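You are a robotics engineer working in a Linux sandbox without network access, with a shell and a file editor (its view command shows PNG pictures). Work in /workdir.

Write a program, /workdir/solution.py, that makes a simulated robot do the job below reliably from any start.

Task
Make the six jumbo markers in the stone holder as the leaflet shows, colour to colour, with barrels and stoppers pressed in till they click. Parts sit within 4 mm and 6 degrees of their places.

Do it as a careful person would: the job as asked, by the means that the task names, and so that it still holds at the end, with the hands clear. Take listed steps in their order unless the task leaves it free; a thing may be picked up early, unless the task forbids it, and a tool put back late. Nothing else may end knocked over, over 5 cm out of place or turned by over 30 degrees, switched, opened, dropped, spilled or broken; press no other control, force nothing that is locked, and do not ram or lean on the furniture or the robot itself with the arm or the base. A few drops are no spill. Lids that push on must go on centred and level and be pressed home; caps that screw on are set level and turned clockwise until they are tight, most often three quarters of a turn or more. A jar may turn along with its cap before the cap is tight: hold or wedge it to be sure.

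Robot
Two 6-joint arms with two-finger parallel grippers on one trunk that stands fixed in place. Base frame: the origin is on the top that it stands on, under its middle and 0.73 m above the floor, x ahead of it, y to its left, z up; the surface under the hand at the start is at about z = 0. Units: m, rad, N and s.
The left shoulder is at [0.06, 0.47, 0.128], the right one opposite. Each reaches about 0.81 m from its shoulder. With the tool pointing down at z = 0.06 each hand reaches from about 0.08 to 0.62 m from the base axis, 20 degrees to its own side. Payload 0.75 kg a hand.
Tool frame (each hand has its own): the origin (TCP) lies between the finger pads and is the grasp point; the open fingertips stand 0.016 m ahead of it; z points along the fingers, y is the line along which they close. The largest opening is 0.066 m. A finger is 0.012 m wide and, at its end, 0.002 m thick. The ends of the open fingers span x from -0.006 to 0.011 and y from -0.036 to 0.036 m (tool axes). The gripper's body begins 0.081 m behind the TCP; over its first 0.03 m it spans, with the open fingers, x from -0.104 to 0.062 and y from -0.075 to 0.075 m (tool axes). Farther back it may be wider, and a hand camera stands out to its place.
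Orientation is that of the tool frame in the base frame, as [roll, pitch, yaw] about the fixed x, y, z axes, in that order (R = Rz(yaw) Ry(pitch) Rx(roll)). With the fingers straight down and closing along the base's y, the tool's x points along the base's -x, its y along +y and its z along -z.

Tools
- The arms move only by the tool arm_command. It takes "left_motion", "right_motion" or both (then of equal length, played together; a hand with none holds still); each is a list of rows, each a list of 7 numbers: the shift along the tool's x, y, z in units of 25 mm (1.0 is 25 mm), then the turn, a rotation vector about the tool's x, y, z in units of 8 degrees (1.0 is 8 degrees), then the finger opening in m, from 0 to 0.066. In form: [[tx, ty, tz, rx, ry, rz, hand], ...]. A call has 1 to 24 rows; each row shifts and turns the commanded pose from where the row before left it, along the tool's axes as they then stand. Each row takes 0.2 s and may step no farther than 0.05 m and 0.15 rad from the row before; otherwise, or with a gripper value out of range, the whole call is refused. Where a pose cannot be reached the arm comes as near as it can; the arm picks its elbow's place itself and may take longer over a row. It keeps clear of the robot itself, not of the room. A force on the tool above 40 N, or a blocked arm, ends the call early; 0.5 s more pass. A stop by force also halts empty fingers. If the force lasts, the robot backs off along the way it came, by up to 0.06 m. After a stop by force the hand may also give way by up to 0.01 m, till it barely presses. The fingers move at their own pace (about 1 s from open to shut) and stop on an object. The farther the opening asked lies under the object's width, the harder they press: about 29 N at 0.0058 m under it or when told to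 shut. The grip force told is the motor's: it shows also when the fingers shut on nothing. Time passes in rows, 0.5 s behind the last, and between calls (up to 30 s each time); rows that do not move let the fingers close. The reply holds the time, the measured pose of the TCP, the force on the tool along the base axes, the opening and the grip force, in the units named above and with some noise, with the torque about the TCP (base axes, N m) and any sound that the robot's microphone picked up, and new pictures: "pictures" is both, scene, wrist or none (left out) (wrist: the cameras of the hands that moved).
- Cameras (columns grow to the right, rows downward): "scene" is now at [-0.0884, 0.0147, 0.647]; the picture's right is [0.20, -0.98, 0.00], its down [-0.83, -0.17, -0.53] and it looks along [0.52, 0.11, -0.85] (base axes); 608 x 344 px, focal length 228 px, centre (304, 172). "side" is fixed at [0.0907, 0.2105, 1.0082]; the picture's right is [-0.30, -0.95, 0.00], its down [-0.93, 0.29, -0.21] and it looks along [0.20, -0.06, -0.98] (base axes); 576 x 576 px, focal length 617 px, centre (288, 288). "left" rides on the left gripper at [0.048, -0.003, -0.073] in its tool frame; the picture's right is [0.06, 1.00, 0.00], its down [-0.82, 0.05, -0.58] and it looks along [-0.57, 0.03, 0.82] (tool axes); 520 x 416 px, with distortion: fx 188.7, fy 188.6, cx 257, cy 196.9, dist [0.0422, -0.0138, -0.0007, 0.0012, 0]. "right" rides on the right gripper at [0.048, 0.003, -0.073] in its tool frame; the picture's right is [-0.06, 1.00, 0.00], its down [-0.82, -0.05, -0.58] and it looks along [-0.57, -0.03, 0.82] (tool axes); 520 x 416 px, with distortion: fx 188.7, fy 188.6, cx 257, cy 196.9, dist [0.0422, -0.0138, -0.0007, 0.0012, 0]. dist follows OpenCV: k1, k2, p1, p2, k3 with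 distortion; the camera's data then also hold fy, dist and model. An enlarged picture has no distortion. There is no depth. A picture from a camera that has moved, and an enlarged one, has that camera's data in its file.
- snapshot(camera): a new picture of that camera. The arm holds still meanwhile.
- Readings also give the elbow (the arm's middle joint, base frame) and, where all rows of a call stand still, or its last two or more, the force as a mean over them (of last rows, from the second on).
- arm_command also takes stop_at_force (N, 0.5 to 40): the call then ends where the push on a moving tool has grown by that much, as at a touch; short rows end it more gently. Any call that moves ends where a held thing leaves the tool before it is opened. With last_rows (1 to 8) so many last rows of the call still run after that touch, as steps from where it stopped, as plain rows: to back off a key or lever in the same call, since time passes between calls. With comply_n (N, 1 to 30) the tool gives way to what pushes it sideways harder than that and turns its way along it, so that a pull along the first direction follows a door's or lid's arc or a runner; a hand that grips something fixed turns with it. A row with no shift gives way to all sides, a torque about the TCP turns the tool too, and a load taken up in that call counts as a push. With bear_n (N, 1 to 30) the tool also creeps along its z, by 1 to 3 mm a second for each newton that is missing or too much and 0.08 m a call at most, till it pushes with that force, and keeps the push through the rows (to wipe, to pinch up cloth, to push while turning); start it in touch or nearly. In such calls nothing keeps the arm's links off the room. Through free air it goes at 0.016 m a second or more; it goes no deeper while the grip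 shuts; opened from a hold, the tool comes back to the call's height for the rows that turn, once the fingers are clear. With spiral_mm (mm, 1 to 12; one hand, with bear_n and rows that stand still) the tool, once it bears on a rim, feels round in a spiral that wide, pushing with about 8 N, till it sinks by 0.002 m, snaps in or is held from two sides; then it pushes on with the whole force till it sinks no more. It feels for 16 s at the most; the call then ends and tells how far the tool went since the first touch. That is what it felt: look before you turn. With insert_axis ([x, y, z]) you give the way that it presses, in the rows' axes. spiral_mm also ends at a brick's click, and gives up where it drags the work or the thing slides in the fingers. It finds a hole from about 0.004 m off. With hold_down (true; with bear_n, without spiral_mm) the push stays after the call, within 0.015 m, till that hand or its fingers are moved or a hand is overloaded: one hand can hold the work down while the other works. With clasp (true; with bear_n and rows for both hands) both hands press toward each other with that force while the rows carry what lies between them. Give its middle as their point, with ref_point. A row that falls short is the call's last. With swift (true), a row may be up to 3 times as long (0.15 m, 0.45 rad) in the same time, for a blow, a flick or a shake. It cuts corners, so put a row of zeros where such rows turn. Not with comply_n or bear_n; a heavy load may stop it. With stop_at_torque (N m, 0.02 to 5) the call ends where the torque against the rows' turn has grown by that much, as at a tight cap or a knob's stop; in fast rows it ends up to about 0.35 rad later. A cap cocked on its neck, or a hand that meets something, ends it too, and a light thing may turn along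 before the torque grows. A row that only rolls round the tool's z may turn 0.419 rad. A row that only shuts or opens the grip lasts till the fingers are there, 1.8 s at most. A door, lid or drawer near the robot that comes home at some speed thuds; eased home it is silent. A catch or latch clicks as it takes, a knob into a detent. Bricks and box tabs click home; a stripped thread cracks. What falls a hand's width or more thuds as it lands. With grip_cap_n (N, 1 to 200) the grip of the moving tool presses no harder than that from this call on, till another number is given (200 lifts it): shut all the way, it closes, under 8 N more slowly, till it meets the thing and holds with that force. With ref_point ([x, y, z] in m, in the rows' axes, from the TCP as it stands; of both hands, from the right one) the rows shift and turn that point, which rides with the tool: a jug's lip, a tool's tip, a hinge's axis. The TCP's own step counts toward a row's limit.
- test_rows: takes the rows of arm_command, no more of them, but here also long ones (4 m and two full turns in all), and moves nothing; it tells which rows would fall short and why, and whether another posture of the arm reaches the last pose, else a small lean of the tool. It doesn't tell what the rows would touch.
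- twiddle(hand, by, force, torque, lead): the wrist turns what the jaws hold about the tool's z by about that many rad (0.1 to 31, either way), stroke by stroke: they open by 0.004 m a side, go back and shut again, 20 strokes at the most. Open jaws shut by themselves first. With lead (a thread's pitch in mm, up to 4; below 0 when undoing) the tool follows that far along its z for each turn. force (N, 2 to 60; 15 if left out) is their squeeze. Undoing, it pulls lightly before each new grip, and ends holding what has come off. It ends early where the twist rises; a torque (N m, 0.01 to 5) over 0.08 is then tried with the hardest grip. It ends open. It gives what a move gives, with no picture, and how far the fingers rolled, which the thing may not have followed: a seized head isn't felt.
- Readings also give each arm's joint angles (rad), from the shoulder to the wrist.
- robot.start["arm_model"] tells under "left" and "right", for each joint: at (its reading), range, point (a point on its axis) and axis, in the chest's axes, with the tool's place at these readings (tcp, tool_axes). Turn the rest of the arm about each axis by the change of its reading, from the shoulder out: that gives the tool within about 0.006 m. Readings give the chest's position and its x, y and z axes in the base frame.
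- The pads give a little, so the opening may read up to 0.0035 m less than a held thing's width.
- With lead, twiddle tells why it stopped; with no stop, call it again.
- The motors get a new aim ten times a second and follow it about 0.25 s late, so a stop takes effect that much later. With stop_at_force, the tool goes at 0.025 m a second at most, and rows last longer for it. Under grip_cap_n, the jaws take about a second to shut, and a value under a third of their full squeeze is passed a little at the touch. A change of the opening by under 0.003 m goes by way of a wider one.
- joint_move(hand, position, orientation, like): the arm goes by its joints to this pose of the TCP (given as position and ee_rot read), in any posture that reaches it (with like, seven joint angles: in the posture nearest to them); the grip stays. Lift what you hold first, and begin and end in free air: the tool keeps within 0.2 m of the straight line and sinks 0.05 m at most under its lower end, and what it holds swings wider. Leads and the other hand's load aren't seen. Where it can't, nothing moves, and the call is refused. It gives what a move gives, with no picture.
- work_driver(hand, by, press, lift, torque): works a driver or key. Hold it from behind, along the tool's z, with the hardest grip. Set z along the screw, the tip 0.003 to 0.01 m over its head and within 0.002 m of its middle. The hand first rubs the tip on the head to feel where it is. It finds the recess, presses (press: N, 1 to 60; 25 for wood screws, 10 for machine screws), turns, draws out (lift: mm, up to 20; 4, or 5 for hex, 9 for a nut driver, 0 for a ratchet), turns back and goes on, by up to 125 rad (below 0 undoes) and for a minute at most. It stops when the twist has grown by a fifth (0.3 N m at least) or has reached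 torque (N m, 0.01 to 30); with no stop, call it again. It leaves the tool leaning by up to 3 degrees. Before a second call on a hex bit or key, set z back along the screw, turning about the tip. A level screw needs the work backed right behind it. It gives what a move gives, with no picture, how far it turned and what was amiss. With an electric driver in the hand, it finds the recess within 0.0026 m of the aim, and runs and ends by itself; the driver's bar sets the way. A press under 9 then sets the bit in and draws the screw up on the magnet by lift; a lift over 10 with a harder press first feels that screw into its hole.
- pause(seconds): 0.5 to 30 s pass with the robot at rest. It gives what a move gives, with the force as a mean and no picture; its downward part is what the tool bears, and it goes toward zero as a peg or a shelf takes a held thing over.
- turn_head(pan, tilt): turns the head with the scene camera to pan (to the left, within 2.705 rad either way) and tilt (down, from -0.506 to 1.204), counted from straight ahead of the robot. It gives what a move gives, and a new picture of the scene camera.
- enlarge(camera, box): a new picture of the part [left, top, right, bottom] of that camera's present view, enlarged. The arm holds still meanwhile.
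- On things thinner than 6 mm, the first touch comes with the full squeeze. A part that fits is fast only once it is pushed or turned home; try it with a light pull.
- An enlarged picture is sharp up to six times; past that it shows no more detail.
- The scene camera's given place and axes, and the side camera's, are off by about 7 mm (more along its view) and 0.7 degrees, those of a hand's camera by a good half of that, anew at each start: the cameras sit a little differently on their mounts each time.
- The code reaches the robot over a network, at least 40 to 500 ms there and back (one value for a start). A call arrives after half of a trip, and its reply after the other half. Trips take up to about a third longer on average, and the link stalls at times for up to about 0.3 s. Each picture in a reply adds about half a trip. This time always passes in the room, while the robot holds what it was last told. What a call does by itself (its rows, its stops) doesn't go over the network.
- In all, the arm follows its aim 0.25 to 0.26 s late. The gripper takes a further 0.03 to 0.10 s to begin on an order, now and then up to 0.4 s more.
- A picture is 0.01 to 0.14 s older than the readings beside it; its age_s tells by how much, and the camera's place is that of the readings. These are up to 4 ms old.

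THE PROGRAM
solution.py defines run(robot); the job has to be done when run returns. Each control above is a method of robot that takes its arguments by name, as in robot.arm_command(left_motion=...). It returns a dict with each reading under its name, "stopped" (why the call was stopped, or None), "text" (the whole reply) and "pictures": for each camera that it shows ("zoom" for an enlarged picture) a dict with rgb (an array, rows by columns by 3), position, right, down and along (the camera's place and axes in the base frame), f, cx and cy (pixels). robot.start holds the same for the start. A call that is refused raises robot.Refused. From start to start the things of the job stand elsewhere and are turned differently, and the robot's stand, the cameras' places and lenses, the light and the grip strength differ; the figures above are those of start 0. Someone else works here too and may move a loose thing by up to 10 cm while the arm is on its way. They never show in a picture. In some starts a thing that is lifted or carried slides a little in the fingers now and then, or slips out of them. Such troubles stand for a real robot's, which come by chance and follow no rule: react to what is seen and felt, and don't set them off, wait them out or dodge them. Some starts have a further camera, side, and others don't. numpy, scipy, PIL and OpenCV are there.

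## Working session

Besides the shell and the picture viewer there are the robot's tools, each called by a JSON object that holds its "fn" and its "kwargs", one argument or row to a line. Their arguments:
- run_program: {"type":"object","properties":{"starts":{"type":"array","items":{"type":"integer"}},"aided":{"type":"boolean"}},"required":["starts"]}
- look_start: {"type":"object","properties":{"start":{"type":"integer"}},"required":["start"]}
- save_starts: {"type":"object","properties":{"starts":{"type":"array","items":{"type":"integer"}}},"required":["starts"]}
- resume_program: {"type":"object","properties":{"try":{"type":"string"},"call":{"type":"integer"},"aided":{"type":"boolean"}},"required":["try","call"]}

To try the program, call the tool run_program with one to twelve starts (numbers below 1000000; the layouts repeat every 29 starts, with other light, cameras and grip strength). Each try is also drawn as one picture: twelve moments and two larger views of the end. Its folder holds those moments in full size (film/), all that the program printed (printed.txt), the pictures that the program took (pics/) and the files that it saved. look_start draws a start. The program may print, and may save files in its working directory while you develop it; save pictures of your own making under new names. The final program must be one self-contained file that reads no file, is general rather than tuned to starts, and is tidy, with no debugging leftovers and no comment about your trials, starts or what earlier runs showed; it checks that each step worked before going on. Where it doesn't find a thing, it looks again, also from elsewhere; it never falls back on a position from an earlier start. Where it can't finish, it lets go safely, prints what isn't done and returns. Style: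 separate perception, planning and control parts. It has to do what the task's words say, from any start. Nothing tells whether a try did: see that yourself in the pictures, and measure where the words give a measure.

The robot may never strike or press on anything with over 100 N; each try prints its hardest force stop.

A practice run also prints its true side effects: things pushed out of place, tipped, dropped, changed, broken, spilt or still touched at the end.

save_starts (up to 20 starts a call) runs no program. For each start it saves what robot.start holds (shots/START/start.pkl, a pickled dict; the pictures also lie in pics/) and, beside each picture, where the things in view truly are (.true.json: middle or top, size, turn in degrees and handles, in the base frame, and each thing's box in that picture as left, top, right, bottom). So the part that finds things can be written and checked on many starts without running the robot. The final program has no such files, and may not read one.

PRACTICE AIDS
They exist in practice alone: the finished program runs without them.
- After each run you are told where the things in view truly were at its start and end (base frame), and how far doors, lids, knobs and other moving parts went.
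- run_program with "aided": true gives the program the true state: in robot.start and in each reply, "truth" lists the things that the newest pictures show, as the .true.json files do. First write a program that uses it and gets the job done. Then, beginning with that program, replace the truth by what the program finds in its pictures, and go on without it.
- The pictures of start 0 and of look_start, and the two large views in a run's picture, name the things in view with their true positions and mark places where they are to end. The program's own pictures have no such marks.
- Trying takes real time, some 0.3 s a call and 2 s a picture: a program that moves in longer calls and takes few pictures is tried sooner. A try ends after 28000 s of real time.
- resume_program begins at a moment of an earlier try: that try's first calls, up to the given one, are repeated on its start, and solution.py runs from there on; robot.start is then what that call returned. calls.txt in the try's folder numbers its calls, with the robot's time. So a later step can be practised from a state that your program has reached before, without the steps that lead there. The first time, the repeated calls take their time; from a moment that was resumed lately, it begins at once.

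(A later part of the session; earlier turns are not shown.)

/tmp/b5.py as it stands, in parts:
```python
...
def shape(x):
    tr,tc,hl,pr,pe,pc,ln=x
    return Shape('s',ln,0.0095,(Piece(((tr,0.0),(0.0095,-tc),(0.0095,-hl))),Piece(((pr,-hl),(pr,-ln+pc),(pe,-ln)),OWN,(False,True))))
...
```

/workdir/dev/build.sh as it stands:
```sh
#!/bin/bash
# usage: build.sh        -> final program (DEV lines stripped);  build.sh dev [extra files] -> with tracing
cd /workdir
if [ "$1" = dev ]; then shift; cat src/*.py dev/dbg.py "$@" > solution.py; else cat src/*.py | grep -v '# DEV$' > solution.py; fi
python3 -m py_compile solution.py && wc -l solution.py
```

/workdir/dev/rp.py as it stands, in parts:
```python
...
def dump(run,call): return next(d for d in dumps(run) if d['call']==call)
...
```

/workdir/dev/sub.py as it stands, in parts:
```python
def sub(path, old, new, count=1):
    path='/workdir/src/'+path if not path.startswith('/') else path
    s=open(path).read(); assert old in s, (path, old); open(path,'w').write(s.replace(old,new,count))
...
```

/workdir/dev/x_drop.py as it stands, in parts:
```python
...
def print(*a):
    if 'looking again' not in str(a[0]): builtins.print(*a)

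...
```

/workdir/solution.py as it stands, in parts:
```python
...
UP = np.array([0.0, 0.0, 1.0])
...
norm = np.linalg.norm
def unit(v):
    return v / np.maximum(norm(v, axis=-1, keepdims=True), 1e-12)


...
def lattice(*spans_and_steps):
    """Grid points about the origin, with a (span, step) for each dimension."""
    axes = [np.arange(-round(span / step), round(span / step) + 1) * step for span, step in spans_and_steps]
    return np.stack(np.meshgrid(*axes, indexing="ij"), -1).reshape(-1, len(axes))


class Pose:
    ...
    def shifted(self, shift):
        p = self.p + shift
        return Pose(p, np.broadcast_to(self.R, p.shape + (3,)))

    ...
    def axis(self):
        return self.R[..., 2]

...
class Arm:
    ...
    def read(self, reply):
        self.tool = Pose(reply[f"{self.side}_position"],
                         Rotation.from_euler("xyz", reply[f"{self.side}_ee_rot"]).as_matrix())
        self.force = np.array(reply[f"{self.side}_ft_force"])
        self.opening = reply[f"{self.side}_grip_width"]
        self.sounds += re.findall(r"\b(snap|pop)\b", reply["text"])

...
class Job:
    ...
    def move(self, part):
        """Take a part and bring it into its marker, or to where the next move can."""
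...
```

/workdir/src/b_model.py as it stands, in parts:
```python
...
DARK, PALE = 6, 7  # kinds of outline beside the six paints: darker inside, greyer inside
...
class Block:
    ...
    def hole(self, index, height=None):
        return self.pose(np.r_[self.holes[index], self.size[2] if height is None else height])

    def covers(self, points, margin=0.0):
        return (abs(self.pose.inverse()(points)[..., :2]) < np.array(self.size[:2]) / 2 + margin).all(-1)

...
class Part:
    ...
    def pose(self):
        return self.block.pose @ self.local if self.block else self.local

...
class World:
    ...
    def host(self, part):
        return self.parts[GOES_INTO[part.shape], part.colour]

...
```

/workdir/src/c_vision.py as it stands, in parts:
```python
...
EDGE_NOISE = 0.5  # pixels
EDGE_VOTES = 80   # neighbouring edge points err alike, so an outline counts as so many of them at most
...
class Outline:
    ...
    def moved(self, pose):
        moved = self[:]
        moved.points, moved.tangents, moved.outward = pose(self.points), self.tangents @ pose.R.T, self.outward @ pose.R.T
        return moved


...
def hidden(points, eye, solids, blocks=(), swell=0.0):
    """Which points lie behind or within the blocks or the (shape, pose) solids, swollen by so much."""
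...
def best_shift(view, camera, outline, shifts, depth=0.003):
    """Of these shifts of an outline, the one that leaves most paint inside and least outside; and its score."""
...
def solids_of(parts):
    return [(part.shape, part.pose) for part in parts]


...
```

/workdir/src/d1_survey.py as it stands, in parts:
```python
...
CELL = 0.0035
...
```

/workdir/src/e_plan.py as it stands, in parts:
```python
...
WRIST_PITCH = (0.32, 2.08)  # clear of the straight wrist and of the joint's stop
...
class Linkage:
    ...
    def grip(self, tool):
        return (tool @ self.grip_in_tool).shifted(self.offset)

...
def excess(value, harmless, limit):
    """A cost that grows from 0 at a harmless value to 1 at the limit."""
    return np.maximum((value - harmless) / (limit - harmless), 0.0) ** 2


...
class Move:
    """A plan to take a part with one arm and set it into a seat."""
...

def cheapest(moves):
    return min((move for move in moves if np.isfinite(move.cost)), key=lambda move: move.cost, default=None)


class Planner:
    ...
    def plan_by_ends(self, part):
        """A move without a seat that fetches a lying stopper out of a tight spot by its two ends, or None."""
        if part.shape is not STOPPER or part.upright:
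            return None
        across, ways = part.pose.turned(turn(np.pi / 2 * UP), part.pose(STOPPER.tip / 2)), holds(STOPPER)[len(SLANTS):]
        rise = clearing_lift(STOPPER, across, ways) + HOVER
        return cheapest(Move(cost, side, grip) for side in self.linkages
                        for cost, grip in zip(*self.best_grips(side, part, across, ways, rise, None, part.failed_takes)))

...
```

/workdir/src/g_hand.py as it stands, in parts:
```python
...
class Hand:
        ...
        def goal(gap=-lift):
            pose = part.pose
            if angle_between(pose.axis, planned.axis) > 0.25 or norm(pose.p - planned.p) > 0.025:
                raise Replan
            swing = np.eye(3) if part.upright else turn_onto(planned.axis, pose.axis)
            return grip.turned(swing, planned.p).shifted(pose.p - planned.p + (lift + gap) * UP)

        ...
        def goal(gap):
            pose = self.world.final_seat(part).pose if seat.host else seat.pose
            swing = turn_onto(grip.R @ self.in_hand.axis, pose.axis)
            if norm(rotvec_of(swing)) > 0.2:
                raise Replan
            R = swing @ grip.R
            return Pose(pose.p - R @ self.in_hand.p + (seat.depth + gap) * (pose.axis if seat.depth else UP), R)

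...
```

View /tmp/see3.png

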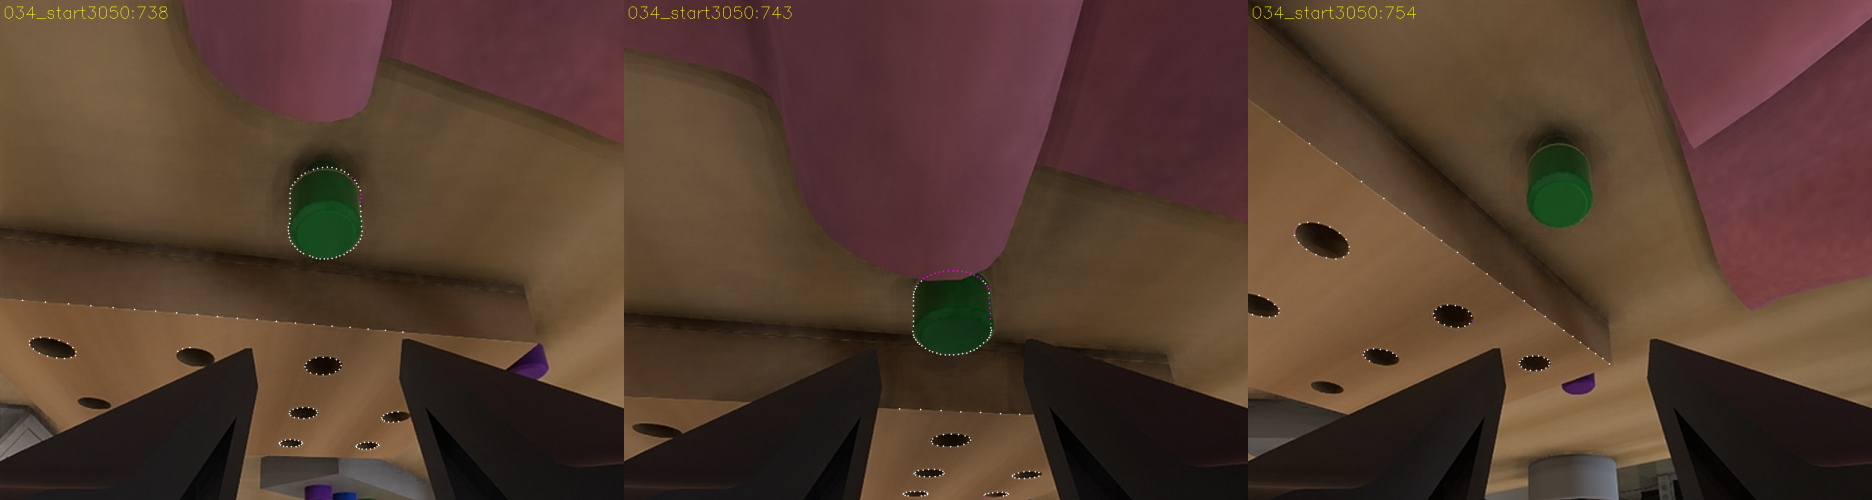

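```bash
cd /workdir && dev/build.sh && python3 - <<'E'
import ast,re,collections,builtins
src=open('solution.py').read(); t=ast.parse(src)
words=collections.Counter(re.findall(r'[A-Za-z_]\w*',src))
defs=[]
for n in ast.walk(t):
    if isinstance(n,(ast.FunctionDef,ast.ClassDef)): defs.append(n.name)
    if isinstance(n,(ast.Import,ast.ImportFrom)): defs+= [a.asname or a.name for a in n.names]
for n in t.body:
    if isinstance(n,ast.Assign):
        defs+=[x.id for tt in n.targets for x in ast.walk(tt) if isinstance(x,ast.Name)]
loads=collections.Counter([n.id for n in ast.walk(t) if isinstance(n,ast.Name) and isinstance(n.ctx,ast.Load)]+[n.attr for n in ast.walk(t) if isinstance(n,ast.Attribute) and isinstance(n.ctx,ast.Load)])
print('never used:',[d for d in defs if not loads[d] and not d.startswith('__')])
stores={n.attr for n in ast.walk(t) if isinstance(n,ast.Attribute) and isinstance(n.ctx,ast.Store)}|{n.target.id for n in ast.walk(t) if isinstance(n,ast.AnnAssign)}
print('attrs never read:',[a for a in stores if not loads[a]])
# unused locals/args and undefined names
allstore={n.id for n in ast.walk(t) if isinstance(n,ast.Name) and isinstance(n.ctx,ast.Store)}|set(defs)|{a.arg for a in ast.walk(t) if isinstance(a,ast.arg)}|{h.name for h in ast.walk(t) if isinstance(h,ast.ExceptHandler)}
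print('undefined:',{n.id for n in ast.walk(t) if isinstance(n,ast.Name) and isinstance(n.ctx,ast.Load)}-allstore-set(dir(builtins)))
for f in ast.walk(t):
    if isinstance(f,ast.FunctionDef):
        st={n.id for n in ast.walk(f) if isinstance(n,ast.Name) and isinstance(n.ctx,ast.Store)}|{a.arg for a in f.args.args}
        ld={n.id for n in ast.walk(f) if isinstance(n,ast.Name) and isinstance(n.ctx,ast.Load)}
        u=st-ld-{'_','self'}
        if u: print('unused in',f.name,u)
print('long lines',[(i+1,len(l)) for i,l in enumerate(src.splitlines()) if len(l)>124])
print(re.findall(r'.*(?:DEV|note\(|dump_|trace\(|open\(|pickle|shown_fit|truth|TODO|\bstart \d|\brun \d|trial).*',src))
E
grep -n "print(" solution.py; grep -c "" solution.py; grep -n "start" solution.py | grep "#" | head
```

```text
2129 solution.py
never used: ['run']
attrs never read: []
undefined: set()
long lines [(307, 125), (680, 125), (859, 125), (938, 132), (1055, 126), (1061, 125), (1419, 125), (1455, 126), (1513, 125), (1625, 127), (1879, 125), (1933, 125)]
[]
2037:            print(f"there is no way to take the {part.name} where it seems to be; looking again")
2104:                print(f"{mishap}; looking again")
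2120:        print("Not fitted: " + ", ".join(missing) if missing else "All six markers are made.")
2129
```

```bash
cd /workdir && awk 'length>120{print FILENAME": "$0}' src/*.py | grep -v '# DEV$' | sed 's/^src\///'
```

```text
b_model.py:         levels = [0.0] + [level for block in self.blocks() if block.covers(middle) for level in (block.size[2], block.rim)]
b_model.py:         return min((level + middle_height(shape, pose.axis) for level in levels), key=lambda height: abs(height - middle[2]))
c_vision.py:         moved.points, moved.tangents, moved.outward = pose(self.points), self.tangents @ pose.R.T, self.outward @ pose.R.T
c_vision.py:     likeness = np.select([kinds == DARK, kinds == PALE], [-np.log(value + 0.05) / 0.35, -saturation / 0.35], painted / 0.08)
c_vision.py:             jacobian = np.c_[-gradient, np.cross(gradient, outline.points - pivot), np.einsum("ij,ijk->ik", gradient, ways)]
c_vision.py:             weights = valid / (1 + (misses / (0.3 * reach)) ** 2) * min(1.0, EDGE_VOTES / len(outline)) / EDGE_NOISE ** 2
c_vision.py:         lost[painted] = hidden(beyond[painted], eye, solids_of(part for part in parts if part.colour == colour), swell=swell)
d1_survey.py: TABLE = np.stack(np.meshgrid(np.arange(-0.02, 0.66, CELL), np.arange(-0.55, 0.62, CELL), 0.0, indexing="ij"), -1)[:, :, 0]
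d1_survey.py:     """Pictures of the table, each taken when it is asked for: from the head, from the side, and to the left and right."""
d1_survey.py:         """The three poses in which a block's holes collect the most from these maps, one over the table for each hole."""
d1_survey.py:         spots = pose(np.c_[rack.holes, np.zeros(len(rack.holes))]) + lattice((0.004, 0.002), (0.004, 0.002), (0, 1))[:, None]
d1_survey.py:         pose = max(self.search_block(rack, [layer] * len(rack.holes)), key=lambda pose: self.fill_rack(shape, parts, pose))
d1_survey.py:         fitted, fit = fit_part(view, camera, part, pose, (0.005, 0.005, 0.005, 0.01, 0.01, 0.2), pose(part.shape.tip / 2),
d1_survey.py:         """The pose of a part that stands or lies about, or None. Unless it is sought near a spot, its doubted places count less."""
d2_eye.py:         """Fit a part whose top is within span of this pose's. With a foot, it stands in a hole and leans about that point."""
d2_eye.py:         shift, _ = best_shift(self.view, self.camera, outline, lattice((span, 0.001), (span, 0.001), (0.002, 0.002)), 0.0015)
d2_eye.py:         """The true pose of a part that is within span of where it is thought to be, or None if it does not show there."""
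e_plan.py: SLANTS = np.radians([-140, -125, -110, -90, -70, -55, -30, -15, 0, 10, 18, 26, 34, 42, 49, 55, 61, 75, 90, 110, 125, 140])
e_plan.py:         """How the grip shifts and turns with likely errors of the joints, of the world's frame and of its own origin."""
e_plan.py:                   (wrist, 0.04 * forearm), (wrist, 0.04 * unit(np.cross(forearm, grip.axis))), (wrist, 0.05 * grip.axis)]
e_plan.py:         strain = (1.5 * excess(span, 0.49, REACH) + excess(pitch, 0.7, WRIST_PITCH[0]) + excess(pitch, 1.85, WRIST_PITCH[1])
e_plan.py:         lever = abs(pinch_of(in_hand) - part.shape.length / 2) * norm(pose.axis[:2])  # its weight would turn it in the pads
e_plan.py:                 room[fine] = np.max([obstacles.clearance(linkage, postures[fine], hull + (aside, 0, 0, 0)) - abs(aside) / 4
e_plan.py:         failed = [move for move in part.failed_puts[1:] if norm(move.seat.pose.p - seat.pose.p) < 0.02]  # one miss is chance
e_plan.py:         taking = {side: self.best_grips(side, part, part.pose, ways, rise, host, part.failed_takes, asides) for side in sides}
e_plan.py:                         for cost, grip in zip(*self.best_grips(side, part, across, ways, rise, None, part.failed_takes)))
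e_plan.py:         spots = [spot for spot in spots if all(norm((spot - arm.shoulder) * LEVEL) > 0.17 for arm in self.linkages.values())]
e_plan.py:                 0.0, height - end.p[2], 2 + int((height - end.p[2]) / 0.03))[:, None] * UP))[0] for end in (start, goal))
f_arm.py:         """Gently stop pressing, so that the hand does not jump when the fingers open: go back to the lead before the touch."""
g_hand.py:         if not look.located and norm(error) < self.doubt:  # the part is then the best landmark for what stands beside it
g_hand.py:             arm.lower(goal(0.0015).shifted(aside), self.in_hand(part.shape.tip), 0.0008 if part.shape is STOPPER else 0.0015)
g_hand.py:             part.put(host.pose.shifted((FITTED_TOP[shape] - FITTED_TOP[host.shape]) * host.pose.axis), seat.block, seat.hole)
```

```bash
cd /workdir && cp solution.py /tmp/before.py && python3 - <<'E'
exec(open('dev/sub.py').read())
def br(f, a, b, ind):
    sub(f, a+' '+b, a+'\n'+' '*ind+b)
br('b_model.py','if block.covers(middle)','for level in (block.size[2]',26)
br('b_model.py','for level in levels),','key=lambda height',19)
sub('c_vision.py','moved.points, moved.tangents, moved.outward = pose(self.points), self.tangents @ pose.R.T, self.outward @ pose.R.T',
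    'moved.points, moved.tangents, moved.outward = (\n            pose(self.points), self.tangents @ pose.R.T, self.outward @ pose.R.T)')
br('c_vision.py','np.select([kinds == DARK, kinds == PALE],','[-np.log',25)
br('c_vision.py','outline.points - pivot),','np.einsum("ij,ijk->ik", gradient',29)
sub('c_vision.py','weights = valid / (1 + (misses / (0.3 * reach)) ** 2) * min(1.0, EDGE_VOTES / len(outline)) / EDGE_NOISE ** 2',
    'weights = (valid / (1 + (misses / (0.3 * reach)) ** 2)\n                       * min(1.0, EDGE_VOTES / len(outline)) / EDGE_NOISE ** 2)')
br('c_vision.py','hidden(beyond[painted], eye,','solids_of(',31)
br('d1_survey.py','np.arange(-0.55, 0.62, CELL), 0.0,','indexing',29)
sub('d1_survey.py','each taken when it is asked for: from the head, from the side, and to the left and right.','each taken when asked for: from the head, from the side, then to left and right.')
sub('d1_survey.py',"collect the most from these maps, one over the table for each hole.","collect the most from these maps of the table, one per hole.")
sub('d1_survey.py','spots = pose(np.c_[rack.holes, np.zeros(len(rack.holes))]) + lattice((0.004, 0.002), (0.004, 0.002), (0, 1))[:, None]',
    'spots = (pose(np.c_[rack.holes, np.zeros(len(rack.holes))])\n                 + lattice((0.004, 0.002), (0.004, 0.002), (0, 1))[:, None])')
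br('d1_survey.py','[layer] * len(rack.holes)),','key=lambda',19)
br('d1_survey.py','(0.005, 0.005, 0.005, 0.01, 0.01, 0.2),','pose(part.shape.tip / 2),',31)
sub('d1_survey.py','lies about, or None. Unless it is sought near a spot, its doubted places count less."""','lies about, or None.\n\n        Unless it is sought near a spot, its doubted places count less.\n        """')
sub('d2_eye.py','''this pose's. With a foot, it stands in a hole and leans about that point."""''','''this pose's.\n\n        With a foot, it stands in a hole and leans about that point.\n        """''')
br('d2_eye.py','best_shift(self.view, self.camera, outline,','lattice((span, 0.001)',30)
sub('d2_eye.py','The true pose of a part that is within span of where it is thought to be, or None if it does not show there.','The true pose of a part within span of where it is thought to be, or None if it does not show there.')
br('e_plan.py','-55, -30, -15, 0,','10, 18',21)
sub('e_plan.py',"with likely errors of the joints, of the world's frame and of its own origin.","with likely errors of the joints, the world's frame and its own origin.")
br('e_plan.py','unit(np.cross(forearm, grip.axis))),','(wrist, 0.05',18)
sub('e_plan.py','''excess(pitch, 0.7, WRIST_PITCH[0]) + excess(pitch, 1.85, WRIST_PITCH[1])
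                  + excess(np.hypot(x, y), 0.14, 0.07) + 0.2''','''excess(pitch, 0.7, WRIST_PITCH[0])
                  + excess(pitch, 1.85, WRIST_PITCH[1]) + excess(np.hypot(x, y), 0.14, 0.07)
                  + 0.2''')
sub('e_plan.py',''' * norm(pose.axis[:2])  # its weight would turn it in the pads
        cost += 3.0 * excess(lever, 0.03, 0.05)[ways]''',''' * norm(pose.axis[:2])
        cost += 3.0 * excess(lever, 0.03, 0.05)[ways]  # its weight would turn it in the pads''')
sub('e_plan.py','''hull + (aside, 0, 0, 0)) - abs(aside) / 4
                                     for aside''','''hull + (aside, 0, 0, 0))
                                     - abs(aside) / 4 for aside''')
sub('e_plan.py','part.failed_puts[1:] if norm(move.seat.pose.p - seat.pose.p) < 0.02]  # one miss is chance','part.failed_puts[1:]  # one miss is chance\n                  if norm(move.seat.pose.p - seat.pose.p) < 0.02]')
br('e_plan.py','part.failed_takes, asides)','for side in sides}',18)
sub('e_plan.py','''cheapest(Move(cost, side, grip) for side in self.linkages
                        for cost''','''cheapest(
            Move(cost, side, grip) for side in self.linkages
            for cost''')
br('e_plan.py','spots = [spot for spot in spots','if all(norm((spot - arm',17)
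br('e_plan.py','[:, None] * UP))[0]','for end in (start, goal))',16)
sub('f_arm.py','Gently stop pressing, so that the hand does not jump when the fingers open: go back to the lead before the touch.','Go gently back to the lead before the touch, so that the hand does not jump when the fingers open.')
sub('g_hand.py','# the part is then the best landmark for what stands beside it','# the part is then the best landmark')
br('g_hand.py','goal(0.0015).shifted(aside), self.in_hand(part.shape.tip),','0.0008',22)
br('g_hand.py','FITTED_TOP[host.shape]) * host.pose.axis),','seat.block',21)
E
dev/build.sh && awk 'length>120' solution.py | wc -l && python3 - <<'E'
import ast
def d(p):
    t=ast.parse(open(p).read())
    for n in ast.walk(t):
        if isinstance(n,(ast.FunctionDef,ast.ClassDef,ast.Module)) and ast.get_docstring(n): n.body[0].value.value=''
    return ast.dump(t)
print('same code:', d('/tmp/before.py')==d('/workdir/solution.py'))
E
cp -r src old/src_035; cp solution.py old/final_035.py; grep -n "# =====" -A1 solution.py | grep -v "=====\|^--\|-$" ; tail -22 solution.py
```

```text
2157 solution.py
0
same code: True
16-# Geometry
104-# The things of the job
341-# Perception: fitting outlines to pictures
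744-# Perception: finding things anywhere in a picture
998-# Perception: a hand's camera
1183-# Planning: the arm, the grasp and the way
1572-# Control: one arm
1710-# Control: taking and setting parts by sight and feel
1990-# Control: the whole job
                return

    def work(self):
        for shape in (BARREL, CORE, STOPPER):
            self.surveyed = False
            for colour in 2 * list(range(len(COLOURS))):  # a part that has failed gets a second turn
                part = self.world.parts[shape, colour]
                if self.world.is_due(part):
                    self.fit(part)

    def report(self):
        missing = [part.name for part in self.world.parts.values() if not part.fitted]
        print("Not fitted: " + ", ".join(missing) if missing else "All six markers are made.")


def run(robot):
    job = Job(robot)
    try:
        job.work()
    finally:
        job.clear_hands()
        job.report()
```

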